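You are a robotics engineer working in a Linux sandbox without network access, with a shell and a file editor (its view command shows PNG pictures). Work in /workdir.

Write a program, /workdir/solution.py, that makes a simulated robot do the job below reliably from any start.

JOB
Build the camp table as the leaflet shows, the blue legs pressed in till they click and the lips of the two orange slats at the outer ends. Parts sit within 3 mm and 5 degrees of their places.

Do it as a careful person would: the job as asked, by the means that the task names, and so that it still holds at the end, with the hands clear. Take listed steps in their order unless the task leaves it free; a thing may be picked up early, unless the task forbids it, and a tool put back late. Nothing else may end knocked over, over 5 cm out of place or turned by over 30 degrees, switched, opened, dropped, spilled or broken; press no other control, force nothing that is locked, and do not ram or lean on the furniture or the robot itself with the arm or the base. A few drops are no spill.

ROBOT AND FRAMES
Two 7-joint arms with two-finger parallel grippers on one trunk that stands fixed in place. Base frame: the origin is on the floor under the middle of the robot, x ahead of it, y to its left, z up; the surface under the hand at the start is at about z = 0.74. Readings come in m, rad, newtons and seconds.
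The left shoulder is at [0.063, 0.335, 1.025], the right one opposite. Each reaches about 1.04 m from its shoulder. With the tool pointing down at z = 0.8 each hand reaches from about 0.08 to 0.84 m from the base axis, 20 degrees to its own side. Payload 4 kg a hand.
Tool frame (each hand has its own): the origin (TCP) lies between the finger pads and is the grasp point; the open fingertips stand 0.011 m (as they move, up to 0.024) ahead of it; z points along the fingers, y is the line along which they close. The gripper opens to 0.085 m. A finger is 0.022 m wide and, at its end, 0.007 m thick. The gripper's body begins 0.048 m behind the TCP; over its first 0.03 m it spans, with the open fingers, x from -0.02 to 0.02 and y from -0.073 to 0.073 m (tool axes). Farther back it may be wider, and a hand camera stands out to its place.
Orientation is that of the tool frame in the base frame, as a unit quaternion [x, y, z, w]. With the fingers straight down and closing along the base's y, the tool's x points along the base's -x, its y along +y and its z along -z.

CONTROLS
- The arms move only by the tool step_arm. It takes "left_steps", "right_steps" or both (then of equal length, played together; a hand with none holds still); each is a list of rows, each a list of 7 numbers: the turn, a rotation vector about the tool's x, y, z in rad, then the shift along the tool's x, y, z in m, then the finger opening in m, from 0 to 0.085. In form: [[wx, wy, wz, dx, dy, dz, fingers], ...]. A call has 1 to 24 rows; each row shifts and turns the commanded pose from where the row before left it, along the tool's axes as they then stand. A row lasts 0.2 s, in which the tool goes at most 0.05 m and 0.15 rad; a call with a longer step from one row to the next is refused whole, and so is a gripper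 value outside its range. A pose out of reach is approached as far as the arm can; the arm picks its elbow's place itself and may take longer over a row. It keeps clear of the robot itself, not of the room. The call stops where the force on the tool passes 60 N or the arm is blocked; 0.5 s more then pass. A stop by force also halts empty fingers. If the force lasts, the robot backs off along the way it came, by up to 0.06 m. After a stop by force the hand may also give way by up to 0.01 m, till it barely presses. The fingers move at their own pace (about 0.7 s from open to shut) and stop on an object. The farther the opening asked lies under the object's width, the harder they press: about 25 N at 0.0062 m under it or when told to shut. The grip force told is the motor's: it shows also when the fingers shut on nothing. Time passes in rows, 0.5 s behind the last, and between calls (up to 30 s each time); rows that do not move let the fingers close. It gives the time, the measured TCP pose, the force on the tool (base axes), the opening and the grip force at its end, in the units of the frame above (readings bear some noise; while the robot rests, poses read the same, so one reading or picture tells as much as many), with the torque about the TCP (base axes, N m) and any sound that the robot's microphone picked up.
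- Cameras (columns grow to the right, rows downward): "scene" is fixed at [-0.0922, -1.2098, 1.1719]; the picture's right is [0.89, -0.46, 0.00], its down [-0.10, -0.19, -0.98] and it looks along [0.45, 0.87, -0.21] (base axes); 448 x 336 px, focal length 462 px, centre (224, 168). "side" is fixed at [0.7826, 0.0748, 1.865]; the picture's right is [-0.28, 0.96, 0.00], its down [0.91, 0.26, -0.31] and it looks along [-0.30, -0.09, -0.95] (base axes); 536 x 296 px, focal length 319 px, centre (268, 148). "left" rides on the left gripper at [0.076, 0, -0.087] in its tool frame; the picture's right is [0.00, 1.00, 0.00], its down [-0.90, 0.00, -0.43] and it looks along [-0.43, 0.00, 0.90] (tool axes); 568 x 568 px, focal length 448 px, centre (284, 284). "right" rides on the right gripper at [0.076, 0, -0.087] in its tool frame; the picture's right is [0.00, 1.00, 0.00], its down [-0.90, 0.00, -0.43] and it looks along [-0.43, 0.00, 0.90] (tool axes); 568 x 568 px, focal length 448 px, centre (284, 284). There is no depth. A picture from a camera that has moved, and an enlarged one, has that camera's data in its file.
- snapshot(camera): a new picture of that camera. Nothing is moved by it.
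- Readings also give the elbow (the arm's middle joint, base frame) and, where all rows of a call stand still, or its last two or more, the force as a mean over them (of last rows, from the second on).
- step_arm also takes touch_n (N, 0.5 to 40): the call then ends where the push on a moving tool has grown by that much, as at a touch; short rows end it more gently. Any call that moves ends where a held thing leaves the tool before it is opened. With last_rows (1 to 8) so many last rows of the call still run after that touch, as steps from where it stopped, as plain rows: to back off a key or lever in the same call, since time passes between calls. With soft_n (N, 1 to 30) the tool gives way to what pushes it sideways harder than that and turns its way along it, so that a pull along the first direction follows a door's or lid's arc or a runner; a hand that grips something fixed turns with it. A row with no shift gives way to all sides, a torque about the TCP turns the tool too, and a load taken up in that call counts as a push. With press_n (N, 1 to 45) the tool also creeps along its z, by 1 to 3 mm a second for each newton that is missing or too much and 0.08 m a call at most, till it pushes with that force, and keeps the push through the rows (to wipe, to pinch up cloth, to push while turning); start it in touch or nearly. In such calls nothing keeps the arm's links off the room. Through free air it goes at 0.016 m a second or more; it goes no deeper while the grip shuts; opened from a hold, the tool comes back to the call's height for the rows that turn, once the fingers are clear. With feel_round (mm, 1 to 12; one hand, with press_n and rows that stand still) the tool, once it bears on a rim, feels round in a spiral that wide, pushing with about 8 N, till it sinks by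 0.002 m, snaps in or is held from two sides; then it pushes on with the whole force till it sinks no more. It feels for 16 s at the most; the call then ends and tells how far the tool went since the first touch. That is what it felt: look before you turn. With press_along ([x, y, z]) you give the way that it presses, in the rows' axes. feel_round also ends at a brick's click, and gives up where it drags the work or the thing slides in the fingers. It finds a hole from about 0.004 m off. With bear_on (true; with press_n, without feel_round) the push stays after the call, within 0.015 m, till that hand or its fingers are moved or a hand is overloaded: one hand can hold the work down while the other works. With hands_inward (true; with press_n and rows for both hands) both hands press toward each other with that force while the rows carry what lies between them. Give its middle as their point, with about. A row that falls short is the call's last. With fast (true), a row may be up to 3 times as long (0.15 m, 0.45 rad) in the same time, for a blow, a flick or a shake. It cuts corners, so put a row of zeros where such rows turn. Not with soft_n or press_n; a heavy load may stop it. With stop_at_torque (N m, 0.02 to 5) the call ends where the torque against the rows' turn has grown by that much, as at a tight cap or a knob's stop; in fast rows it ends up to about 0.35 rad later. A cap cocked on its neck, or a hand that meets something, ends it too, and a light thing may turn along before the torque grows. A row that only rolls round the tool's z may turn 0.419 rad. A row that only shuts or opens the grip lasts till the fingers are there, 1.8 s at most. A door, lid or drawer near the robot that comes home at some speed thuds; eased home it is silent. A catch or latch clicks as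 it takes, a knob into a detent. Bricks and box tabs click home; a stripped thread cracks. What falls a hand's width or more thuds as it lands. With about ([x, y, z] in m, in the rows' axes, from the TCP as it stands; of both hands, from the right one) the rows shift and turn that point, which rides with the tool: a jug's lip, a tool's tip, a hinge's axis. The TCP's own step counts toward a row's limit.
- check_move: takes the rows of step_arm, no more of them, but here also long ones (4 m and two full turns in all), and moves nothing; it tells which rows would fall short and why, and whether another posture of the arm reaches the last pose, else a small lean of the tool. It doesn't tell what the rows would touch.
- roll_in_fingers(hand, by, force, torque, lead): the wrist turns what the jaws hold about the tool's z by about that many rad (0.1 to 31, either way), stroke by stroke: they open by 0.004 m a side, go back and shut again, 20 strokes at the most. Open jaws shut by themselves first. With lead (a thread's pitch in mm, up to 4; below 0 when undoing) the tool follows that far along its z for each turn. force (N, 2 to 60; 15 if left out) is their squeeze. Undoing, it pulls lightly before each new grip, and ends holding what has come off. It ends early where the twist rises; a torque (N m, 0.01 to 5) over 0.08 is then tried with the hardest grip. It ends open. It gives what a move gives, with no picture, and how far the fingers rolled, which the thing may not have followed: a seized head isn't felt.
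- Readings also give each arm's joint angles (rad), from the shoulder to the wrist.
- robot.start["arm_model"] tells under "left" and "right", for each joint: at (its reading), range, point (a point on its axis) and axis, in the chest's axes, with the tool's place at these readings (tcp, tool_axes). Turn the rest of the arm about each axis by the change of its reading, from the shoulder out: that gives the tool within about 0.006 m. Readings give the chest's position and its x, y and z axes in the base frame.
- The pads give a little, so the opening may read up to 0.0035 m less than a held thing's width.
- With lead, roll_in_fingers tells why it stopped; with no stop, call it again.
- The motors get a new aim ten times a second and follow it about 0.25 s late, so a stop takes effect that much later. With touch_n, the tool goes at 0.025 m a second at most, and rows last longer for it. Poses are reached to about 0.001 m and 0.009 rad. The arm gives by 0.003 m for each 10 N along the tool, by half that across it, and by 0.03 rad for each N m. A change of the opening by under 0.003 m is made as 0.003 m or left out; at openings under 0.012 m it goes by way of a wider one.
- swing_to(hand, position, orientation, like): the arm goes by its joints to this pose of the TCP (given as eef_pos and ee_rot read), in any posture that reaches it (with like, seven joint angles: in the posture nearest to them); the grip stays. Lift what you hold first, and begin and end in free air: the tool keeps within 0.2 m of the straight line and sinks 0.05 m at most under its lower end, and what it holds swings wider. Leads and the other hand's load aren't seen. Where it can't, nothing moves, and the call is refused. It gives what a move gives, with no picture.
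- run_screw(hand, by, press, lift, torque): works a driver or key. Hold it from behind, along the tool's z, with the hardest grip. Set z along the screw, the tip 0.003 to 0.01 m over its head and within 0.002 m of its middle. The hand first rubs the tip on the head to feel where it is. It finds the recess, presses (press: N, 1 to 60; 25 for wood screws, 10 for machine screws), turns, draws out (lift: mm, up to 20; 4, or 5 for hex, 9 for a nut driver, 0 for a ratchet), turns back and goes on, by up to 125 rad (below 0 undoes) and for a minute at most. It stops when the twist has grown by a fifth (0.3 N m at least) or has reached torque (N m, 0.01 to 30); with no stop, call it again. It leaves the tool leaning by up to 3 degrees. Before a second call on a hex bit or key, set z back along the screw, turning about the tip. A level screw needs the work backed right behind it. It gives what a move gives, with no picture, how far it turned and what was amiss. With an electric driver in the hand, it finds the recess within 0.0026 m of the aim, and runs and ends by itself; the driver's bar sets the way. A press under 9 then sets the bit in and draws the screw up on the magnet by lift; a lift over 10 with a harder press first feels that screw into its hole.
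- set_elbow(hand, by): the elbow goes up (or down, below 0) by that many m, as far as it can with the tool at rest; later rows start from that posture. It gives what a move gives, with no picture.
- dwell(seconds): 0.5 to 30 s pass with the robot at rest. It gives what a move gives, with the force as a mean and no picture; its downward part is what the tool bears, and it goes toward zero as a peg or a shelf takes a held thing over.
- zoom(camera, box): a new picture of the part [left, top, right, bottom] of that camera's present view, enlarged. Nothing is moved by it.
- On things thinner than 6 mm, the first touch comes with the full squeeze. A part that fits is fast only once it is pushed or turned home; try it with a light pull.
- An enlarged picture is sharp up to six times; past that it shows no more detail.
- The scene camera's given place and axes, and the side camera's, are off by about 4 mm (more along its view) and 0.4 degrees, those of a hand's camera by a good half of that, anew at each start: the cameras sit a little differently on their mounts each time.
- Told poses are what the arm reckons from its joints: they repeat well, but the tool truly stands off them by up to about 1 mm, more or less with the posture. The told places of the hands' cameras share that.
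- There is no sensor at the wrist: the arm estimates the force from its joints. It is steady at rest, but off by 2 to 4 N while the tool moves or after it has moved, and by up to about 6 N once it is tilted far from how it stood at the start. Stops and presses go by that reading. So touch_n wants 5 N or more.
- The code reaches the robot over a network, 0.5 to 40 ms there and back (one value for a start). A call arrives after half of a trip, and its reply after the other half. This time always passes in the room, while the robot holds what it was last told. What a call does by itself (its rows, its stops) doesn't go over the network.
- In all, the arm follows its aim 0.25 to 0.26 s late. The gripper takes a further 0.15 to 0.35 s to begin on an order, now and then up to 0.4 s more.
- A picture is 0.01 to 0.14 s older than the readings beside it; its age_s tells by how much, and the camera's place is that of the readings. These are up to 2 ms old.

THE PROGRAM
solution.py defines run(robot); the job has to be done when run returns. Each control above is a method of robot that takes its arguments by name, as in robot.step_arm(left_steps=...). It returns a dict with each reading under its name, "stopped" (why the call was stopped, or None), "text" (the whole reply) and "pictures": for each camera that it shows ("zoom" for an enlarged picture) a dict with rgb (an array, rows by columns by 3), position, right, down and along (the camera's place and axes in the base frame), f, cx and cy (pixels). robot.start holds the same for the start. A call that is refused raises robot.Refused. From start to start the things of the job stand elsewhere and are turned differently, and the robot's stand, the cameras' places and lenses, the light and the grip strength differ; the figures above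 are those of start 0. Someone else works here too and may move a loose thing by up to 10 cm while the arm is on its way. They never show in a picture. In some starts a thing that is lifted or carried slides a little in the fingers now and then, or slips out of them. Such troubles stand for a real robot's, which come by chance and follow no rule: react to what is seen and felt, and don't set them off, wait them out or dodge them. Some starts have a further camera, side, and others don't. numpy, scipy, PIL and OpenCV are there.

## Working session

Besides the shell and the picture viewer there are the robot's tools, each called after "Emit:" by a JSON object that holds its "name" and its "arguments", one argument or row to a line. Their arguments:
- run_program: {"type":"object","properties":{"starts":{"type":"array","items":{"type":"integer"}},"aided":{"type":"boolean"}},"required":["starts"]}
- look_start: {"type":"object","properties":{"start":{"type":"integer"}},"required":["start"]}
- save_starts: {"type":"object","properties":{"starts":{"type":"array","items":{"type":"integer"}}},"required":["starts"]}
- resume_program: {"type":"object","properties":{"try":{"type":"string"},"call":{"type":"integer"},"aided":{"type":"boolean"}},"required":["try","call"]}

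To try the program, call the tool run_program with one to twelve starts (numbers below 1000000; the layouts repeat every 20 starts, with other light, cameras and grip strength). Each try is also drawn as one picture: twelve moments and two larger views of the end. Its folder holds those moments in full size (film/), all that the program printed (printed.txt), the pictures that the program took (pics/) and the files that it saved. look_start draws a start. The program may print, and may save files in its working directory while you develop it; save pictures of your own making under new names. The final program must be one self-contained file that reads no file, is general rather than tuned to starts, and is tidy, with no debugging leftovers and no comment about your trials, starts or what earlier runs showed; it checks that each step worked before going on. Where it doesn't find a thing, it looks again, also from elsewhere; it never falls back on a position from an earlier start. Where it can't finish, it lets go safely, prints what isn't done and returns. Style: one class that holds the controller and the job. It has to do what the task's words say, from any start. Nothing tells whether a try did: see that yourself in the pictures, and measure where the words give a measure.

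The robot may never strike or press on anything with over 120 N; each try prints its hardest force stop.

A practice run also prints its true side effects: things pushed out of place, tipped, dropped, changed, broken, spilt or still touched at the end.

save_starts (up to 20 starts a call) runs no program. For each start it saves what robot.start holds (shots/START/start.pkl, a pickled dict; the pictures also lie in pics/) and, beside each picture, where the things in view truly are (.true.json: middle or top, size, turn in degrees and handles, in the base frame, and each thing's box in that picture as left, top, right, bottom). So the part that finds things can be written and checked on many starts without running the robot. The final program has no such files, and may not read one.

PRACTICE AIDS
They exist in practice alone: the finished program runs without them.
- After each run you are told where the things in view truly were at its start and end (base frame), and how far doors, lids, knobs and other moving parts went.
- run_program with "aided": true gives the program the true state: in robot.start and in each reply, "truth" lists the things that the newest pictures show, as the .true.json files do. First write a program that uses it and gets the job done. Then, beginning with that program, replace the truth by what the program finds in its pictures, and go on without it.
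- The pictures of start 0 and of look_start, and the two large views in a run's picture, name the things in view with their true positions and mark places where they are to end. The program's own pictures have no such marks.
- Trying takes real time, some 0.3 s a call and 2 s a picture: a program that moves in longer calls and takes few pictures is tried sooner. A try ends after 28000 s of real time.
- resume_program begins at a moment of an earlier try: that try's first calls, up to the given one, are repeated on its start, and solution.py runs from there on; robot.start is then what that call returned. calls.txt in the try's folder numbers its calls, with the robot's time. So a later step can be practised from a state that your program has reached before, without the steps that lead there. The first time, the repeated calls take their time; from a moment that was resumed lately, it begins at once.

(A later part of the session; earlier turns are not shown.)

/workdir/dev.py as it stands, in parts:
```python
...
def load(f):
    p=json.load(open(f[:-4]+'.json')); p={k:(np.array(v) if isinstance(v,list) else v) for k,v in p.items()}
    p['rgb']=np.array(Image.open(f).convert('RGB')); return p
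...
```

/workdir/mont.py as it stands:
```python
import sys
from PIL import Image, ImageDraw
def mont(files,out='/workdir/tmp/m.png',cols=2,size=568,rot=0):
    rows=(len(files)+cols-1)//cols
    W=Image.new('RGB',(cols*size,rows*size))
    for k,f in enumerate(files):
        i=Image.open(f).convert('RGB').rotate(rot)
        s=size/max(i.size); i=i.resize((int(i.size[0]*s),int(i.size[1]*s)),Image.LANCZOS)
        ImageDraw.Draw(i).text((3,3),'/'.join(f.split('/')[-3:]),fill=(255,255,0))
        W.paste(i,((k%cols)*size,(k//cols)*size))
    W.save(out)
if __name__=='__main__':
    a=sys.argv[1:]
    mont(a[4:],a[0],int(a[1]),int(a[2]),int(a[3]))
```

Emit:
{"name": "run_program", "arguments": {
  "starts": [20,21,22,23,24,25,26,27,28,29]
}}

```text
start 20: the program ran to its end; ended at 14 s after 10 calls; force stops 0; side effects: none; picture: runs/005_start20/film.png
truly, at the start (base frame, m): table spine middle [0.408, 0.043, 0.767], turned -36.0 degrees; black table skid middle [0.699, 0.263, 0.76], turned -78.0 degrees; pegged table rail middle [0.561, -0.023, 0.77], turned -94.0 degrees; black table skid middle [0.641, -0.294, 0.764], turned 48.0 degrees; pegged table rail middle [0.618, -0.018, 0.77], turned -88.0 degrees; bamboo slat middle [0.418, 0.395, 0.769], turned -90.0 degrees; bamboo slat middle [0.418, 0.327, 0.769], turned -90.0 degrees; bamboo slat middle [0.418, 0.259, 0.769], turned -90.0 degrees; bamboo slat middle [0.418, -0.191, 0.769], turned -90.0 degrees; bamboo slat middle [0.418, -0.259, 0.769], turned -90.0 degrees; orange edge slat middle [0.418, 0.191, 0.773], turned -90.0 degrees; orange edge slat middle [0.418, -0.327, 0.773], turned -90.0 degrees; blue table leg middle [0.333, -0.4, 0.813], turned -90.0 degrees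; blue table leg middle [0.388, -0.4, 0.813], turned -90.0 degrees; blue table leg middle [0.443, -0.4, 0.813], turned -90.0 degrees; blue table leg middle [0.498, -0.4, 0.813], turned -90.0 degrees
truly, at the end (base frame, m): table spine middle [0.408, 0.043, 0.767], turned -36.0 degrees; black table skid middle [0.699, 0.263, 0.76], turned -78.0 degrees; pegged table rail middle [0.561, -0.023, 0.77], turned -94.0 degrees; black table skid middle [0.641, -0.294, 0.764], turned 48.0 degrees; pegged table rail middle [0.618, -0.018, 0.77], turned -88.0 degrees; bamboo slat middle [0.418, 0.395, 0.769], turned -90.0 degrees; bamboo slat middle [0.418, 0.327, 0.769], turned -90.0 degrees; bamboo slat middle [0.418, 0.259, 0.769], turned -90.0 degrees; bamboo slat middle [0.418, -0.191, 0.769], turned -90.0 degrees; bamboo slat middle [0.418, -0.259, 0.769], turned -90.0 degrees; orange edge slat middle [0.418, 0.191, 0.773], turned -90.0 degrees; orange edge slat middle [0.418, -0.327, 0.773], turned -90.0 degrees; blue table leg middle [0.333, -0.4, 0.813], turned -90.0 degrees; blue table leg middle [0.388, -0.4, 0.813], turned -90.0 degrees; blue table leg middle [0.443, -0.4, 0.813], turned -90.0 degrees; blue table leg middle [0.498, -0.4, 0.813], turned -90.0 degrees
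left [-0.4 -0.6  0.3] [-0.084, -0.195, -0.059, 1.95, -0.028, 0.944, 0.033] None
right [ 0.2  0.  -1. ] [1.323, -0.309, 0.778, 1.953, 0.496, 1.065, -0.695] None
left [-1.3  0.2  0.6] [-0.042, 0.356, -0.054, 1.339, 0.021, 1.011, -0.012] None
right [ 0.1 -0.8 -0.2] [0.737, 0.476, 1.011, 1.351, -0.511, 1.103, 0.267] None
left [-0.1  1.4  0.8] [0.562, 0.586, -0.024, 0.967, 0.258, 1.225, -0.621] None
right [ 0.5  1.  -0.3] [0.841, -0.195, 1.089, 1.857, 0.07, 0.953, 0.248] None
left [ 1.  -0.6  0.4] [0.852, 0.168, -0.072, 1.592, 0.391, 1.134, -1.044] None

start 21: the program ran to its end; ended at 13 s after 10 calls; force stops 0; side effects: none; picture: runs/005_start21/film.png
truly, at the start (base frame, m): table spine middle [0.542, -0.038, 0.767], turned -47.0 degrees; black table skid middle [0.769, 0.395, 0.767], turned 87.0 degrees; pegged table rail middle [0.699, 0.006, 0.77], turned -90.0 degrees; black table skid middle [0.803, -0.368, 0.762], turned -100.0 degrees; pegged table rail middle [0.749, 0.005, 0.77], turned -90.0 degrees; bamboo slat middle [0.567, 0.412, 0.769], turned -90.0 degrees; bamboo slat middle [0.566, 0.344, 0.769], turned -90.0 degrees; bamboo slat middle [0.566, 0.276, 0.769], turned -90.0 degrees; bamboo slat middle [0.563, -0.174, 0.769], turned -90.0 degrees; bamboo slat middle [0.562, -0.242, 0.769], turned -90.0 degrees; orange edge slat middle [0.565, 0.208, 0.773], turned -90.0 degrees; orange edge slat middle [0.562, -0.31, 0.773], turned -90.0 degrees; blue table leg middle [0.476, -0.383, 0.813], turned -90.0 degrees; blue table leg middle [0.531, -0.383, 0.813], turned -90.0 degrees; blue table leg middle [0.586, -0.384, 0.813], turned -90.0 degrees; blue table leg middle [0.641, -0.384, 0.813], turned -90.0 degrees
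truly, at the end (base frame, m): table spine middle [0.542, -0.038, 0.767], turned -47.0 degrees; black table skid middle [0.769, 0.395, 0.767], turned 87.0 degrees; pegged table rail middle [0.699, 0.006, 0.77], turned -90.0 degrees; black table skid middle [0.803, -0.368, 0.762], turned -100.0 degrees; pegged table rail middle [0.749, 0.005, 0.77], turned -90.0 degrees; bamboo slat middle [0.567, 0.412, 0.769], turned -90.0 degrees; bamboo slat middle [0.566, 0.344, 0.769], turned -90.0 degrees; bamboo slat middle [0.566, 0.276, 0.769], turned -90.0 degrees; bamboo slat middle [0.563, -0.174, 0.769], turned -90.0 degrees; bamboo slat middle [0.562, -0.242, 0.769], turned -90.0 degrees; orange edge slat middle [0.565, 0.208, 0.773], turned -90.0 degrees; orange edge slat middle [0.562, -0.31, 0.773], turned -90.0 degrees; blue table leg middle [0.476, -0.383, 0.813], turned -90.0 degrees; blue table leg middle [0.531, -0.383, 0.813], turned -90.0 degrees; blue table leg middle [0.586, -0.384, 0.813], turned -90.0 degrees; blue table leg middle [0.641, -0.384, 0.813], turned -90.0 degrees
left [ 0.4 -0.1  0.6] [-0.122, -0.194, -0.087, 1.948, -0.042, 0.944, 0.049] None
right [-0.4  0.4 -0.8] [0.86, -0.213, 0.473, 1.946, 0.307, 0.995, -0.494] None
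left [-0.1  0.  -0.5] [-0.065, 0.363, -0.094, 1.332, 0.049, 1.014, -0.03] None
right [-1.1  0.8  0.5] [0.56, 0.401, 0.668, 1.342, -0.284, 1.047, 0.101] None
left [0.8 0.7 0. ] [0.548, 0.595, -0.056, 0.955, 0.283, 1.237, -0.632] None
right [-1.   0.   0.8] [0.412, -0.108, 0.766, 1.85, -0.091, 0.96, 0.403] None
left [ 0.1 -0.5 -0.1] [0.829, 0.171, -0.105, 1.59, 0.4, 1.143, -1.051] None

start 22: the program ran to its end; ended at 8 s after 10 calls; force stops 0; side effects: none; picture: runs/005_start22/film.png
truly, at the start (base frame, m): table spine middle [0.429, -0.078, 0.767], turned 176.0 degrees; black table skid middle [0.683, 0.315, 0.752], turned 3.0 degrees; pegged table rail middle [0.586, 0.014, 0.77], turned -90.0 degrees; black table skid middle [0.694, -0.32, 0.752], turned -179.0 degrees; pegged table rail middle [0.636, 0.014, 0.77], turned -90.0 degrees; bamboo slat middle [0.449, 0.418, 0.769], turned -90.0 degrees; bamboo slat middle [0.449, 0.35, 0.769], turned -90.0 degrees; bamboo slat middle [0.45, 0.282, 0.769], turned -90.0 degrees; bamboo slat middle [0.452, -0.168, 0.769], turned -90.0 degrees; bamboo slat middle [0.453, -0.236, 0.769], turned -90.0 degrees; orange edge slat middle [0.45, 0.214, 0.773], turned -90.0 degrees; orange edge slat middle [0.453, -0.304, 0.773], turned -90.0 degrees; blue table leg middle [0.369, -0.378, 0.813], turned -90.0 degrees; blue table leg middle [0.424, -0.377, 0.813], turned -90.0 degrees; blue table leg middle [0.479, -0.377, 0.813], turned -90.0 degrees; blue table leg middle [0.534, -0.377, 0.813], turned -90.0 degrees
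truly, at the end (base frame, m): table spine middle [0.429, -0.078, 0.767], turned 176.0 degrees; black table skid middle [0.683, 0.315, 0.752], turned 3.0 degrees; pegged table rail middle [0.586, 0.014, 0.77], turned -90.0 degrees; black table skid middle [0.694, -0.32, 0.752], turned -179.0 degrees; pegged table rail middle [0.636, 0.014, 0.77], turned -90.0 degrees; bamboo slat middle [0.449, 0.418, 0.769], turned -90.0 degrees; bamboo slat middle [0.449, 0.35, 0.769], turned -90.0 degrees; bamboo slat middle [0.45, 0.282, 0.769], turned -90.0 degrees; bamboo slat middle [0.452, -0.168, 0.769], turned -90.0 degrees; bamboo slat middle [0.453, -0.236, 0.769], turned -90.0 degrees; orange edge slat middle [0.45, 0.214, 0.773], turned -90.0 degrees; orange edge slat middle [0.453, -0.304, 0.773], turned -90.0 degrees; blue table leg middle [0.369, -0.378, 0.813], turned -90.0 degrees; blue table leg middle [0.424, -0.377, 0.813], turned -90.0 degrees; blue table leg middle [0.479, -0.377, 0.813], turned -90.0 degrees; blue table leg middle [0.534, -0.377, 0.813], turned -90.0 degrees
left [  76.  -160.   -52.2] [0.073, 0.415, -0.274, 1.356, -0.042, 1.405, 1.731] None
right [ -9.7 -60.5 -11. ] [2.354, -0.915, 1.121, 1.59, 0.848, 2.049, 3.056] None
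left [-188.2 -224.8  -73.7] [0.202, 0.407, -0.305, 1.443, -0.033, 1.309, 1.573] None
right [-274.4 -114.4  -31.9] [2.168, -0.972, 1.018, 1.745, 0.834, 2.042, 3.067] None
left [-453.5  212.8  -73.7] [0.0, -0.333, -0.173, 2.19, -0.208, 1.333, 1.943] None
right [-122.8  323.6   26.4] [2.847, -0.653, 1.344, 1.477, 0.597, 1.911, 2.728] None
left [-123.2  408.2   -9.3] [-0.155, -0.042, 0.36, 1.766, -0.07, 1.543, 2.571] None

start 23: the program ran to its end; ended at 10 s after 10 calls; force stops 0; side effects: none; picture: runs/005_start23/film.png
truly, at the start (base frame, m): table spine middle [0.534, 0.044, 0.767], turned 35.0 degrees; black table skid middle [0.823, 0.437, 0.761], turned -101.0 degrees; pegged table rail middle [0.695, 0.099, 0.77], turned -91.0 degrees; black table skid middle [0.83, -0.196, 0.76], turned -120.0 degrees; pegged table rail middle [0.787, 0.038, 0.749], turned 91.0 degrees; bamboo slat middle [0.565, 0.506, 0.769], turned -91.0 degrees; bamboo slat middle [0.564, 0.438, 0.769], turned -91.0 degrees; bamboo slat middle [0.563, 0.37, 0.769], turned -91.0 degrees; bamboo slat middle [0.558, -0.08, 0.769], turned -91.0 degrees; bamboo slat middle [0.557, -0.148, 0.769], turned -91.0 degrees; orange edge slat middle [0.563, 0.302, 0.773], turned -91.0 degrees; orange edge slat middle [0.556, -0.216, 0.773], turned -91.0 degrees; blue table leg middle [0.47, -0.288, 0.813], turned -91.0 degrees; blue table leg middle [0.525, -0.289, 0.813], turned -91.0 degrees; blue table leg middle [0.58, -0.289, 0.813], turned -91.0 degrees; blue table leg middle [0.635, -0.29, 0.813], turned -91.0 degrees
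truly, at the end (base frame, m): table spine middle [0.534, 0.044, 0.767], turned 35.0 degrees; black table skid middle [0.823, 0.437, 0.761], turned -101.0 degrees; pegged table rail middle [0.695, 0.099, 0.77], turned -91.0 degrees; black table skid middle [0.83, -0.196, 0.76], turned -120.0 degrees; pegged table rail middle [0.787, 0.038, 0.749], turned 91.0 degrees; bamboo slat middle [0.565, 0.506, 0.769], turned -91.0 degrees; bamboo slat middle [0.564, 0.438, 0.769], turned -91.0 degrees; bamboo slat middle [0.563, 0.37, 0.769], turned -91.0 degrees; bamboo slat middle [0.558, -0.08, 0.769], turned -91.0 degrees; bamboo slat middle [0.557, -0.148, 0.769], turned -91.0 degrees; orange edge slat middle [0.563, 0.302, 0.773], turned -91.0 degrees; orange edge slat middle [0.556, -0.216, 0.773], turned -91.0 degrees; blue table leg middle [0.47, -0.288, 0.813], turned -91.0 degrees; blue table leg middle [0.525, -0.289, 0.813], turned -91.0 degrees; blue table leg middle [0.58, -0.289, 0.813], turned -91.0 degrees; blue table leg middle [0.635, -0.29, 0.813], turned -91.0 degrees
left [  13.1 -126.3    1.4] [-0.171, 0.255, -0.504, 1.431, -0.03, 1.511, 1.73] None
right [ 22.9 -19.2  -7.9] [-0.557, 0.909, -1.883, 1.414, 0.909, 2.051, 3.063] None
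left [-301.7 -288.8  -53.1] [0.199, 0.279, -0.616, 1.597, 0.014, 1.267, 1.253] None
right [-286.3 -140.8  -53.3] [-0.972, 1.037, -2.117, 1.775, 0.888, 2.051, 3.068] None
left [-568.4  149.3  -53.5] [0.168, -0.592, -0.394, 2.189, -0.372, 1.503, 1.573] None
right [-135.4  297.7    4.3] [-0.309, 0.688, -1.829, 1.562, 0.616, 1.869, 2.674] None
left [-237.2  344.8   11.7] [0.998, -0.667, 0.611, 1.948, 0.213, 1.759, 1.595] None

start 24: the program ran to its end; ended at 13 s after 10 calls; force stops 0; side effects: none; picture: runs/005_start24/film.png
truly, at the start (base frame, m): table spine middle [0.487, -0.141, 0.767], turned -160.0 degrees; black table skid middle [0.722, 0.339, 0.767], turned -102.0 degrees; pegged table rail middle [0.66, -0.072, 0.77], turned -90.0 degrees; black table skid middle [0.753, -0.462, 0.763], turned -54.0 degrees; pegged table rail middle [0.71, -0.072, 0.77], turned -90.0 degrees; bamboo slat middle [0.527, 0.333, 0.769], turned -90.0 degrees; bamboo slat middle [0.527, 0.265, 0.769], turned -90.0 degrees; bamboo slat middle [0.526, 0.197, 0.769], turned -90.0 degrees; bamboo slat middle [0.525, -0.253, 0.769], turned -90.0 degrees; bamboo slat middle [0.525, -0.321, 0.769], turned -90.0 degrees; orange edge slat middle [0.526, 0.129, 0.773], turned -90.0 degrees; orange edge slat middle [0.524, -0.389, 0.773], turned -90.0 degrees; blue table leg middle [0.439, -0.461, 0.813], turned -90.0 degrees; blue table leg middle [0.494, -0.461, 0.813], turned -90.0 degrees; blue table leg middle [0.549, -0.462, 0.813], turned -90.0 degrees; blue table leg middle [0.604, -0.462, 0.813], turned -90.0 degrees
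truly, at the end (base frame, m): table spine middle [0.487, -0.141, 0.767], turned -160.0 degrees; black table skid middle [0.722, 0.339, 0.767], turned -102.0 degrees; pegged table rail middle [0.66, -0.072, 0.77], turned -90.0 degrees; black table skid middle [0.753, -0.462, 0.763], turned -54.0 degrees; pegged table rail middle [0.71, -0.072, 0.77], turned -90.0 degrees; bamboo slat middle [0.527, 0.333, 0.769], turned -90.0 degrees; bamboo slat middle [0.527, 0.265, 0.769], turned -90.0 degrees; bamboo slat middle [0.526, 0.197, 0.769], turned -90.0 degrees; bamboo slat middle [0.525, -0.253, 0.769], turned -90.0 degrees; bamboo slat middle [0.525, -0.321, 0.769], turned -90.0 degrees; orange edge slat middle [0.526, 0.129, 0.773], turned -90.0 degrees; orange edge slat middle [0.524, -0.389, 0.773], turned -90.0 degrees; blue table leg middle [0.439, -0.461, 0.813], turned -90.0 degrees; blue table leg middle [0.494, -0.461, 0.813], turned -90.0 degrees; blue table leg middle [0.549, -0.462, 0.813], turned -90.0 degrees; blue table leg middle [0.604, -0.462, 0.813], turned -90.0 degrees
left [0.1 0.8 0.3] [0.394, -0.213, 0.319, 1.953, 0.108, 0.956, -0.11] None
right [ 0.  -0.1  0.1] [0.925, -0.22, 0.522, 1.943, 0.328, 1.005, -0.518] None
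left [-0.6  0.3  0.6] [0.26, 0.363, 0.4, 1.346, -0.206, 1.028, 0.15] None
right [-0.9  0.9  0.6] [0.592, 0.41, 0.724, 1.344, -0.323, 1.052, 0.134] None
left [0.3 1.7 1.2] [0.768, 0.599, 0.419, 0.972, -0.047, 1.215, -0.457] None
right [ 0.6  0.7 -0.2] [0.471, -0.112, 0.822, 1.852, -0.084, 0.956, 0.401] None
left [0.3 0.2 0.2] [1.248, 0.164, 0.405, 1.606, 0.291, 1.108, -0.956] None

start 25: the program ran to its end; ended at 9 s after 10 calls; force stops 0; side effects: none; picture: runs/005_start25/film.png
truly, at the start (base frame, m): table spine middle [0.443, 0.098, 0.767], turned -122.0 degrees; black table skid middle [0.686, 0.357, 0.765], turned 112.0 degrees; pegged table rail middle [0.603, 0.09, 0.77], turned -90.0 degrees; black table skid middle [0.72, -0.241, 0.752], turned 15.0 degrees; pegged table rail middle [0.653, 0.09, 0.77], turned -90.0 degrees; bamboo slat middle [0.468, 0.495, 0.769], turned -90.0 degrees; bamboo slat middle [0.468, 0.427, 0.769], turned -90.0 degrees; bamboo slat middle [0.468, 0.359, 0.769], turned -90.0 degrees; bamboo slat middle [0.468, -0.091, 0.769], turned -90.0 degrees; bamboo slat middle [0.468, -0.159, 0.769], turned -90.0 degrees; orange edge slat middle [0.468, 0.291, 0.773], turned -90.0 degrees; orange edge slat middle [0.468, -0.227, 0.773], turned -90.0 degrees; blue table leg middle [0.383, -0.3, 0.813], turned -90.0 degrees; blue table leg middle [0.438, -0.3, 0.813], turned -90.0 degrees; blue table leg middle [0.493, -0.3, 0.813], turned -90.0 degrees; blue table leg middle [0.548, -0.3, 0.813], turned -90.0 degrees
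truly, at the end (base frame, m): table spine middle [0.443, 0.098, 0.767], turned -122.0 degrees; black table skid middle [0.686, 0.357, 0.765], turned 112.0 degrees; pegged table rail middle [0.603, 0.09, 0.77], turned -90.0 degrees; black table skid middle [0.72, -0.241, 0.752], turned 15.0 degrees; pegged table rail middle [0.653, 0.09, 0.77], turned -90.0 degrees; bamboo slat middle [0.468, 0.495, 0.769], turned -90.0 degrees; bamboo slat middle [0.468, 0.427, 0.769], turned -90.0 degrees; bamboo slat middle [0.468, 0.359, 0.769], turned -90.0 degrees; bamboo slat middle [0.468, -0.091, 0.769], turned -90.0 degrees; bamboo slat middle [0.468, -0.159, 0.769], turned -90.0 degrees; orange edge slat middle [0.468, 0.291, 0.773], turned -90.0 degrees; orange edge slat middle [0.468, -0.227, 0.773], turned -90.0 degrees; blue table leg middle [0.383, -0.3, 0.813], turned -90.0 degrees; blue table leg middle [0.438, -0.3, 0.813], turned -90.0 degrees; blue table leg middle [0.493, -0.3, 0.813], turned -90.0 degrees; blue table leg middle [0.548, -0.3, 0.813], turned -90.0 degrees
left [  17.7 -136.    -9.2] [0.129, 0.213, -0.087, 1.492, -0.173, 1.443, 1.585] None
right [-0.4 51.9 -2.4] [-0.363, 0.871, -1.855, 1.414, 0.876, 2.051, 3.063] None
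left [-249.6 -316.3  -55.9] [0.482, 0.335, -0.211, 1.485, -0.106, 1.248, 1.126] None
right [-286.6  -83.7  -45.2] [-0.796, 1.0, -2.117, 1.78, 0.857, 2.051, 3.058] None
left [-543.7   43.   -55.4] [0.651, -0.25, -0.461, 2.063, -0.25, 1.164, 0.749] None
right [-182.   342.8    7.7] [-0.112, 0.649, -1.791, 1.553, 0.578, 1.862, 2.688] None
left [-268.3  261.4    0.6] [0.693, -0.602, 0.305, 2.053, -0.023, 1.623, 1.339] None

start 26: the program ran to its end; ended at 10 s after 10 calls; force stops 0; side effects: none; picture: runs/005_start26/film.png
truly, at the start (base frame, m): table spine middle [0.528, 0.067, 0.767], turned 32.0 degrees; black table skid middle [0.821, 0.424, 0.76], turned 68.0 degrees; pegged table rail middle [0.693, 0.102, 0.77], turned -89.0 degrees; black table skid middle [0.787, -0.209, 0.763], turned 32.0 degrees; pegged table rail middle [0.743, 0.103, 0.77], turned -89.0 degrees; bamboo slat middle [0.549, 0.504, 0.769], turned -89.0 degrees; bamboo slat middle [0.55, 0.436, 0.769], turned -89.0 degrees; bamboo slat middle [0.552, 0.368, 0.769], turned -89.0 degrees; bamboo slat middle [0.562, -0.082, 0.769], turned -89.0 degrees; bamboo slat middle [0.563, -0.15, 0.769], turned -89.0 degrees; orange edge slat middle [0.553, 0.3, 0.773], turned -89.0 degrees; orange edge slat middle [0.565, -0.218, 0.773], turned -89.0 degrees; blue table leg middle [0.481, -0.293, 0.813], turned -89.0 degrees; blue table leg middle [0.536, -0.292, 0.813], turned -89.0 degrees; blue table leg middle [0.591, -0.291, 0.813], turned -89.0 degrees; blue table leg middle [0.646, -0.289, 0.813], turned -89.0 degrees
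truly, at the end (base frame, m): table spine middle [0.528, 0.067, 0.767], turned 32.0 degrees; black table skid middle [0.821, 0.424, 0.76], turned 68.0 degrees; pegged table rail middle [0.693, 0.102, 0.77], turned -89.0 degrees; black table skid middle [0.787, -0.209, 0.763], turned 32.0 degrees; pegged table rail middle [0.743, 0.103, 0.77], turned -89.0 degrees; bamboo slat middle [0.549, 0.504, 0.769], turned -89.0 degrees; bamboo slat middle [0.55, 0.436, 0.769], turned -89.0 degrees; bamboo slat middle [0.552, 0.368, 0.769], turned -89.0 degrees; bamboo slat middle [0.562, -0.082, 0.769], turned -89.0 degrees; bamboo slat middle [0.563, -0.15, 0.769], turned -89.0 degrees; orange edge slat middle [0.553, 0.3, 0.773], turned -89.0 degrees; orange edge slat middle [0.565, -0.218, 0.773], turned -89.0 degrees; blue table leg middle [0.481, -0.293, 0.813], turned -89.0 degrees; blue table leg middle [0.536, -0.292, 0.813], turned -89.0 degrees; blue table leg middle [0.591, -0.291, 0.813], turned -89.0 degrees; blue table leg middle [0.646, -0.289, 0.813], turned -89.0 degrees
left [  11.6 -116.6  -30.5] [-0.119, 0.232, -0.368, 1.548, -0.087, 1.396, 1.686] None
right [ 28.2  -7.3 -49.1] [-0.501, 1.018, -1.916, 1.506, 0.995, 2.049, 3.06] None
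left [-254.8 -221.   -61. ] [0.099, 0.253, -0.449, 1.632, -0.061, 1.251, 1.4] None
right [-242.6  -89.6  -77.1] [-0.75, 1.096, -2.04, 1.733, 0.986, 2.051, 3.065] None
left [-538.4  180.2  -61.2] [0.061, -0.578, -0.265, 2.234, -0.316, 1.484, 1.66] None
right [-122.3  342.3  -21.7] [-0.105, 0.777, -1.749, 1.52, 0.712, 1.874, 2.691] None
left [-290.  232.  -45.] [1.159, -0.653, 0.295, 2.206, 0.035, 1.477, 0.998] None

start 27: the program ran to its end; ended at 12 s after 10 calls; force stops 0; side effects: none; picture: runs/005_start27/film.png
truly, at the start (base frame, m): table spine middle [0.354, -0.017, 0.767], turned 142.0 degrees; black table skid middle [0.606, 0.423, 0.767], turned 162.0 degrees; pegged table rail middle [0.543, 0.019, 0.77], turned -92.0 degrees; black table skid middle [0.646, -0.264, 0.762], turned 84.0 degrees; pegged table rail middle [0.593, 0.018, 0.77], turned -92.0 degrees; bamboo slat middle [0.42, 0.428, 0.769], turned -92.0 degrees; bamboo slat middle [0.418, 0.36, 0.769], turned -92.0 degrees; bamboo slat middle [0.416, 0.292, 0.769], turned -92.0 degrees; bamboo slat middle [0.403, -0.158, 0.769], turned -92.0 degrees; bamboo slat middle [0.401, -0.226, 0.769], turned -92.0 degrees; orange edge slat middle [0.414, 0.224, 0.773], turned -92.0 degrees; orange edge slat middle [0.399, -0.294, 0.773], turned -92.0 degrees; blue table leg middle [0.312, -0.364, 0.813], turned -92.0 degrees; blue table leg middle [0.367, -0.366, 0.813], turned -92.0 degrees; blue table leg middle [0.422, -0.368, 0.813], turned -92.0 degrees; blue table leg middle [0.477, -0.369, 0.813], turned -92.0 degrees
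truly, at the end (base frame, m): table spine middle [0.354, -0.017, 0.767], turned 142.0 degrees; black table skid middle [0.606, 0.423, 0.767], turned 162.0 degrees; pegged table rail middle [0.543, 0.019, 0.77], turned -92.0 degrees; black table skid middle [0.646, -0.264, 0.762], turned 84.0 degrees; pegged table rail middle [0.593, 0.018, 0.77], turned -92.0 degrees; bamboo slat middle [0.42, 0.428, 0.769], turned -92.0 degrees; bamboo slat middle [0.418, 0.36, 0.769], turned -92.0 degrees; bamboo slat middle [0.416, 0.292, 0.769], turned -92.0 degrees; bamboo slat middle [0.403, -0.158, 0.769], turned -92.0 degrees; bamboo slat middle [0.401, -0.226, 0.769], turned -92.0 degrees; orange edge slat middle [0.414, 0.224, 0.773], turned -92.0 degrees; orange edge slat middle [0.399, -0.294, 0.773], turned -92.0 degrees; blue table leg middle [0.312, -0.364, 0.813], turned -92.0 degrees; blue table leg middle [0.367, -0.366, 0.813], turned -92.0 degrees; blue table leg middle [0.422, -0.368, 0.813], turned -92.0 degrees; blue table leg middle [0.477, -0.369, 0.813], turned -92.0 degrees
left [0.3 0.6 0.4] [-0.131, -0.19, -0.093, 1.944, -0.042, 0.948, 0.051] None
right [0.1 0.  0.1] [1.028, -0.239, 0.595, 1.946, 0.365, 1.014, -0.553] None
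left [0.2 0.1 0.2] [-0.07, 0.365, -0.099, 1.328, 0.049, 1.018, -0.033] None
right [ 0.3 -0.4  0.2] [0.641, 0.436, 0.824, 1.335, -0.387, 1.075, 0.176] None
left [0.4 1.  1.2] [0.546, 0.592, -0.061, 0.956, 0.286, 1.236, -0.635] None
right [0.6 1.2 0.5] [0.635, -0.14, 0.948, 1.852, -0.03, 0.956, 0.344] None
left [0.8 0.4 0.2] [0.822, 0.169, -0.108, 1.592, 0.401, 1.14, -1.052] None

start 28: the program ran to its end; ended at 13 s after 10 calls; force stops 0; side effects: none; picture: runs/005_start28/film.png
truly, at the start (base frame, m): table spine middle [0.359, -0.017, 0.767], turned -92.0 degrees; black table skid middle [0.541, 0.327, 0.767], turned -28.0 degrees; pegged table rail middle [0.504, -0.057, 0.77], turned -90.0 degrees; black table skid middle [0.608, -0.412, 0.763], turned -95.0 degrees; pegged table rail middle [0.54, -0.045, 0.77], turned 89.0 degrees; bamboo slat middle [0.366, 0.347, 0.769], turned -90.0 degrees; bamboo slat middle [0.366, 0.279, 0.769], turned -90.0 degrees; bamboo slat middle [0.367, 0.211, 0.769], turned -90.0 degrees; bamboo slat middle [0.37, -0.239, 0.769], turned -90.0 degrees; bamboo slat middle [0.37, -0.307, 0.769], turned -90.0 degrees; orange edge slat middle [0.367, 0.143, 0.773], turned -90.0 degrees; orange edge slat middle [0.371, -0.375, 0.773], turned -90.0 degrees; blue table leg middle [0.286, -0.448, 0.813], turned -90.0 degrees; blue table leg middle [0.341, -0.448, 0.813], turned -90.0 degrees; blue table leg middle [0.396, -0.448, 0.813], turned -90.0 degrees; blue table leg middle [0.451, -0.447, 0.813], turned -90.0 degrees
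truly, at the end (base frame, m): table spine middle [0.359, -0.017, 0.767], turned -92.0 degrees; black table skid middle [0.541, 0.327, 0.767], turned -28.0 degrees; pegged table rail middle [0.504, -0.057, 0.77], turned -90.0 degrees; black table skid middle [0.608, -0.412, 0.763], turned -95.0 degrees; pegged table rail middle [0.54, -0.045, 0.77], turned 89.0 degrees; bamboo slat middle [0.366, 0.347, 0.769], turned -90.0 degrees; bamboo slat middle [0.366, 0.279, 0.769], turned -90.0 degrees; bamboo slat middle [0.367, 0.211, 0.769], turned -90.0 degrees; bamboo slat middle [0.37, -0.239, 0.769], turned -90.0 degrees; bamboo slat middle [0.37, -0.307, 0.769], turned -90.0 degrees; orange edge slat middle [0.367, 0.143, 0.773], turned -90.0 degrees; orange edge slat middle [0.371, -0.375, 0.773], turned -90.0 degrees; blue table leg middle [0.286, -0.448, 0.813], turned -90.0 degrees; blue table leg middle [0.341, -0.448, 0.813], turned -90.0 degrees; blue table leg middle [0.396, -0.448, 0.813], turned -90.0 degrees; blue table leg middle [0.451, -0.447, 0.813], turned -90.0 degrees
left [-0.8  0.  -0.9] [0.393, -0.216, 0.305, 1.96, 0.122, 0.949, -0.134] None
right [ 0.3 -0.1 -0.4] [0.508, -0.18, 0.199, 1.936, 0.202, 0.976, -0.382] None
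left [-1.6 -0.2  0.4] [0.26, 0.358, 0.391, 1.356, -0.194, 1.016, 0.141] None
right [-1.6 -0.1  0. ] [0.354, 0.368, 0.34, 1.333, -0.103, 1.025, -0.031] None
left [ 0.3  1.3 -0.2] [0.775, 0.6, 0.429, 0.976, -0.052, 1.213, -0.457] None
right [ 0.3  0.9 -0.6] [0.082, -0.075, 0.476, 1.847, -0.155, 0.962, 0.461] None
left [ 0.4 -0.3  0. ] [1.262, 0.166, 0.419, 1.606, 0.288, 1.108, -0.956] None

start 29: the program ran to its end; ended at 12 s after 10 calls; force stops 0; side effects: none; picture: runs/005_start29/film.png
truly, at the start (base frame, m): table spine middle [0.309, 0.044, 0.767], turned 119.0 degrees; black table skid middle [0.605, 0.378, 0.752], turned -178.0 degrees; pegged table rail middle [0.5, 0.046, 0.77], turned -92.0 degrees; black table skid middle [0.585, -0.344, 0.752], turned -179.0 degrees; pegged table rail middle [0.55, 0.044, 0.77], turned -92.0 degrees; bamboo slat middle [0.377, 0.455, 0.769], turned -92.0 degrees; bamboo slat middle [0.375, 0.387, 0.769], turned -92.0 degrees; bamboo slat middle [0.373, 0.319, 0.769], turned -92.0 degrees; bamboo slat middle [0.36, -0.131, 0.769], turned -92.0 degrees; bamboo slat middle [0.358, -0.199, 0.769], turned -92.0 degrees; orange edge slat middle [0.371, 0.251, 0.773], turned -92.0 degrees; orange edge slat middle [0.356, -0.267, 0.773], turned -92.0 degrees; blue table leg middle [0.269, -0.338, 0.813], turned -92.0 degrees; blue table leg middle [0.324, -0.339, 0.813], turned -92.0 degrees; blue table leg middle [0.379, -0.341, 0.813], turned -92.0 degrees; blue table leg middle [0.434, -0.342, 0.813], turned -92.0 degrees
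truly, at the end (base frame, m): table spine middle [0.309, 0.044, 0.767], turned 119.0 degrees; black table skid middle [0.605, 0.378, 0.752], turned -178.0 degrees; pegged table rail middle [0.5, 0.046, 0.77], turned -92.0 degrees; black table skid middle [0.585, -0.344, 0.752], turned -179.0 degrees; pegged table rail middle [0.55, 0.044, 0.77], turned -92.0 degrees; bamboo slat middle [0.377, 0.455, 0.769], turned -92.0 degrees; bamboo slat middle [0.375, 0.387, 0.769], turned -92.0 degrees; bamboo slat middle [0.373, 0.319, 0.769], turned -92.0 degrees; bamboo slat middle [0.36, -0.131, 0.769], turned -92.0 degrees; bamboo slat middle [0.358, -0.199, 0.769], turned -92.0 degrees; orange edge slat middle [0.371, 0.251, 0.773], turned -92.0 degrees; orange edge slat middle [0.356, -0.267, 0.773], turned -92.0 degrees; blue table leg middle [0.269, -0.338, 0.813], turned -92.0 degrees; blue table leg middle [0.324, -0.339, 0.813], turned -92.0 degrees; blue table leg middle [0.379, -0.341, 0.813], turned -92.0 degrees; blue table leg middle [0.434, -0.342, 0.813], turned -92.0 degrees
left [-0.5  0.2 -0.1] [-0.101, -0.19, -0.068, 1.944, -0.038, 0.953, 0.045] None
right [ 0.  -0.1 -0.5] [0.965, -0.225, 0.552, 1.944, 0.34, 1.007, -0.524] None
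left [-0.6  0.2 -0.2] [-0.051, 0.358, -0.07, 1.337, 0.031, 1.012, -0.019] None
right [-0.8  0.5  0.9] [0.616, 0.419, 0.768, 1.342, -0.346, 1.061, 0.15] None
left [-0.2  0.6 -0.4] [0.559, 0.59, -0.037, 0.963, 0.271, 1.229, -0.627] None
right [1.1 0.8 0.8] [0.522, -0.117, 0.859, 1.848, -0.068, 0.96, 0.382] None
left [-0.2  0.6  0.6] [0.845, 0.162, -0.084, 1.599, 0.398, 1.133, -1.049] None
```

```bash
cd /workdir
python3 - <<'E'
import pickle,numpy as np
for s in range(20):
    st=pickle.load(open(f'shots/{s}/start.pkl','rb'))
    print(s,np.round(st['left_joint angles'],1),np.round(st['right_joint angles'],1),st['pictures']['left']['f'],st['pictures']['right']['f'],st['pictures']['left']['rgb'].shape[0])
E
P=runs/005_start; python3 mont.py tmp/a.png 4 450 0 $(ls ${P}20/pics/0{0[1-9],1*}*.png) $(ls ${P}24/pics/0{0[1-9],1*}*.png)
```

```text
0 [ 0.5  0.7 -0.1  0.8  0.1  1.7  2.5] [ 0.4  0.4  0.9  1.6 -0.3  1.3 -2.7] 448.1 448.1 568
1 [ 0.3  0.4 -0.5  1.4  0.2  1.4  2.4] [ 0.4  0.5  1.   1.4 -0.4  1.5 -2.5] 448.1 448.1 568
2 [ 0.4  0.4 -0.3  1.1  0.1  1.6  2.5] [ 0.5  0.3  1.1  1.5 -0.3  1.5 -2.6] 448.1 448.1 568
3 [-0.2  0.3 -0.9  1.5  0.3  1.4  2.5] [-0.8  0.5 -1.4  1.4  0.5  1.6  2.6] 448.1 448.1 568
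4 [ 0.5  0.7 -0.3  0.8  0.2  1.7  2.5] [-0.2  0.2  0.5  1.4 -0.1  1.5 -2.5] 448.1 448.1 568
5 [-0.   0.3 -0.6  1.4  0.2  1.5  2.6] [-0.8  0.6 -1.5  1.5  0.6  1.5  2.4] 448.1 448.1 568
6 [-0.1  0.3 -0.6  1.5  0.2  1.4  2.6] [-0.6  0.5 -1.2  1.5  0.5  1.5  2.5] 448.1 448.1 568
7 [ 0.3  0.4 -0.4  1.2  0.1  1.6  2.5] [ 0.4  0.5  1.   1.4 -0.5  1.4 -2.5] 448.1 448.1 568
8 [ 0.5  0.7 -0.1  0.8  0.1  1.7  2.5] [-0.1  0.2  0.5  1.4 -0.1  1.5 -2.5] 448.1 448.1 568
9 [ 0.3  0.4 -0.3  1.2  0.1  1.6  2.5] [ 0.5  0.4  0.9  1.6 -0.3  1.3 -2.7] 448.1 448.1 568
10 [ 0.2  0.6 -0.6  1.2  0.3  1.4  2.5] [ 0.3  0.4  0.9  1.4 -0.3  1.5 -2.5] 448.1 448.1 568
11 [-0.1  0.4 -0.8  1.5  0.3  1.4  2.4] [-0.8  0.7 -1.5  1.6  0.7  1.5  2.4] 448.1 448.1 568
12 [ 0.6  0.4 -0.4  1.3  0.2  1.4  2.1] [ 0.1  0.6  0.8  1.2 -0.4  1.4 -2.5] 448.1 448.1 568
13 [ 0.1  0.3 -0.5  1.5  0.1  1.4  2.6] [-0.3  0.6 -1.   1.5  0.5  1.4  2.5] 448.1 448.1 568
14 [ 0.2  0.6 -0.5  1.1  0.3  1.4  2.5] [ 0.4  0.4  0.9  1.6 -0.3  1.3 -2.6] 448.1 448.1 568
15 [ 0.7  0.3 -0.1  1.6  0.   1.3  2.3] [ 0.7  0.6  1.4  1.6 -0.6  1.5 -2.4] 448.1 448.1 568
16 [-0.1  0.6 -0.8  1.4  0.4  1.3  2.5] [-0.7  0.7 -1.2  1.4  0.6  1.4  2.6] 448.1 448.1 568
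17 [ 0.2  0.3 -0.4  1.4  0.1  1.5  2.5] [ 0.5  0.5  1.2  1.4 -0.5  1.5 -2.5] 448.1 448.1 568
18 [ 0.4  0.5 -0.3  1.4  0.1  1.3  2.4] [ 0.5  0.3  1.   1.5 -0.3  1.5 -2.6] 448.1 448.1 568
19 [ 0.4  0.4 -0.3  1.2  0.1  1.6  2.5] [ 2.1 -0.6  1.4  1.6  0.6  1.6  2.4] 448.1 448.1 568
```

View /workdir/tmp/a.png

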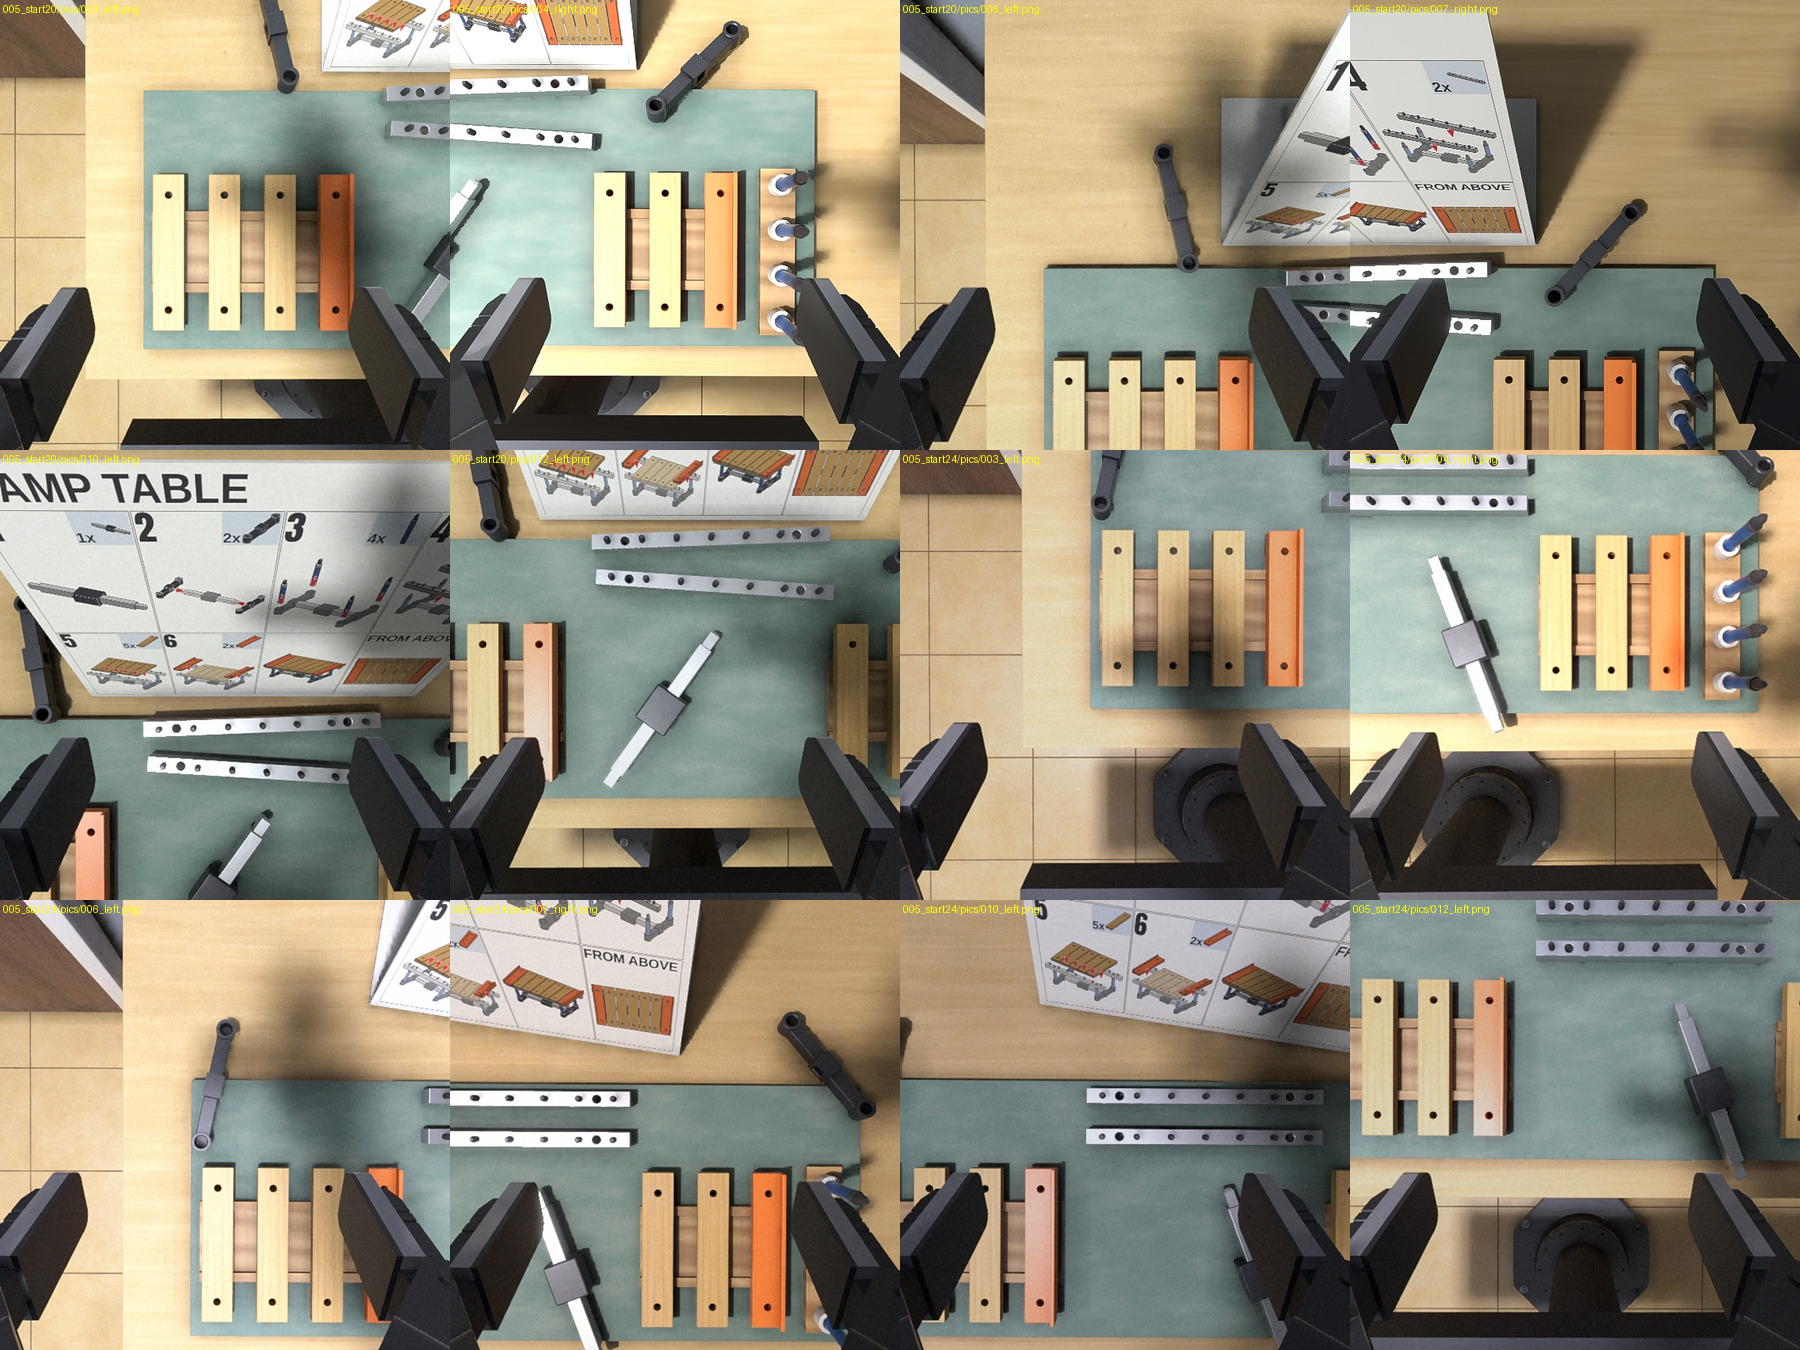

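```bash
cd /workdir; cat > t_base.py <<'E'
import numpy as np, pickle, time
from scipy.spatial.transform import Rotation as Rot
np.set_printoptions(suppress=True,linewidth=200)
LOG=open('log.txt','w')
def log(*a): print(*a,file=LOG,flush=True)
def down(yaw, pitch=0.0):
    return Rot.from_euler('z',yaw,degrees=True).as_matrix()@Rot.from_euler('y',pitch,degrees=True).as_matrix()@np.diag([-1.,1,-1])
def tip(w): return np.sqrt(.05715**2-(w/2-.0049)**2)-.0327
class C:
    def __init__(s,r):
        s.r=r; s.last=r.start; s.op={'left':.085,'right':.085}; s.aim={}
    def home(s):
        for h,y in(('right',-.35),('left',.35)):
            p=[.45,y,1.08]
            s.last=s.r.swing_to(hand=h,position=p,orientation=list(map(float,Rot.from_matrix(down(180)).as_quat())),like=[0,.2,0,1.6,0,1.3,0])
            s.aim[h]=(np.array(p),180,0); s.show(h,'home')
    def show(s,h,tag):
        L=s.last; p=s.aim[h][0]
        log(tag,h,'at',L[h+'_eef_pos'],'err',np.round(1000*(L[h+'_eef_pos']-np.array(p)),1),'F',L[h+'_contact_force'],'T',L[h+'_torque'],'op',L[h+'_opening'],L[h+'_finger_force'],np.round(L[h+'_joint angles'],1),L['stopped'],{k:v for k,v in L.items() if not k.startswith(('left_','right_','chest')) and k not in('text','pictures','stopped','truth')})
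    def go(s,h,p,y=None,pi=None,step=.045,tag='go',**k):
        p0,y0,pi0=s.aim[h]; p=np.array(p,float); y=y0 if y is None else y; pi=pi0 if pi is None else pi
        n=int(max(1,np.ceil(np.linalg.norm(p-p0)/step),np.ceil(np.radians(np.hypot(y-y0,pi-pi0))/.14)))
        rows=[]
        for i in range(n):
            a=down(y0+(y-y0)*i/n,pi0+(pi-pi0)*i/n); b=down(y0+(y-y0)*(i+1)/n,pi0+(pi-pi0)*(i+1)/n)
            rows.append([*map(float,Rot.from_matrix(a.T@b).as_rotvec()),*map(float,a.T@(p-p0)/n),s.op[h]])
        s.aim[h]=(p,y,pi)
        for i in range(0,n,24):
            s.last=s.r.step_arm(**{h+'_steps':rows[i:i+24]},**k)
            if s.last['stopped']: break
        s.show(h,tag)
        if s.last['stopped']: s.aim[h]=(np.array(s.last[h+'_eef_pos']),y,pi)
    def by(s,h,d,**k): s.go(h,s.aim[h][0]+np.array(d),**k)
    def grip(s,h,w):
        s.op[h]=w; s.last=s.r.step_arm(**{h+'_steps':[[0,0,0,0,0,0,w]]}); s.show(h,f'grip {w}')
    def snap(s,h):
        r=s.r.snapshot(camera=h); return r
    def truth(s,name,near=None):
        ts=[]
        for cam in('side','scene'):
            ts+=[t for t in s.r.snapshot(camera=cam)['truth'] if name in t['name']]
            if ts and (near is None or min(np.linalg.norm(np.array(t['centre'][:2])-near[:2]) for t in ts)<.04): break
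        if near is not None: ts=[min(ts,key=lambda t:np.linalg.norm(np.array(t['centre'][:2])-near[:2]))]
        for t in ts: log('   truth',t['name'],t['centre'],t['yaw'],t['tilt'],t['foot_top_z'])
        return ts[0]
E
cat > t1.py <<'E'
def pick(c,h,p,yaw,w,depth,up=.08):
    z=p[2]-depth+tip(w)
    c.op[h]=w+.016
    c.go(h,[p[0],p[1],z+.12],yaw); c.snap(h)
    c.go(h,[p[0],p[1],z],step=.02); c.snap(h); c.grip(h,0); c.by(h,[0,0,up]); c.snap(h)
    return z
def run(robot):
    c=C(robot); c.home(); X,Y=.51,.096
    z=pick(c,'left',[.488,.072,.767],196,.044,.008,.03)
    for w in(.040,.034,.025,.01,0): c.grip('left',w)
    c.go('left',[X,Y,z+.01],270); c.by('left',[0,0,-.015],step=.002,touch_n=6); c.by('left',[0,0,0.001]); c.grip('left',.06); c.by('left',[0,0,.15])
    t=c.truth('spine'); X,Y=t['centre'][:2]
    a=np.radians(108); u=np.array([np.cos(a),np.sin(a),0])
    z=pick(c,'right',np.array([.73,-.314,.767])+u*.036,108,.018,.007)
    c.go('left',[X,Y+.06,.9],270); c.grip('left',.034); c.go('left',[X,Y+.06,.767-.007+tip(.018)],step=.02); c.grip('left',0)
    c.go('right',[X-.036,Y-.135,z+.08],180); c.snap('right'); c.go('right',[X-.036,Y-.135,z+.0003],step=.02); c.snap('right'); c.snap('left')
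    for i in range(9):
        c.by('right',[0,.004,0],step=.002,touch_n=20)
        log('   left F',c.last['left_contact_force'])
        if c.last['stopped']: break
    c.snap('right'); c.snap('left'); c.truth('skid',[X,Y-.1]); c.truth('spine')
    c.by('right',[0,-.002,0]); c.by('right',[0,-.003,0]); c.truth('skid',[X,Y-.1]); c.by('right',[0,.005,0],step=.001,touch_n=15)
    c.grip('right',.03); c.by('right',[0,0,.12]); c.snap('right'); c.truth('skid',[X,Y-.1])
E
cat t_base.py t1.py > solution.py
```

```text
(no output)
```

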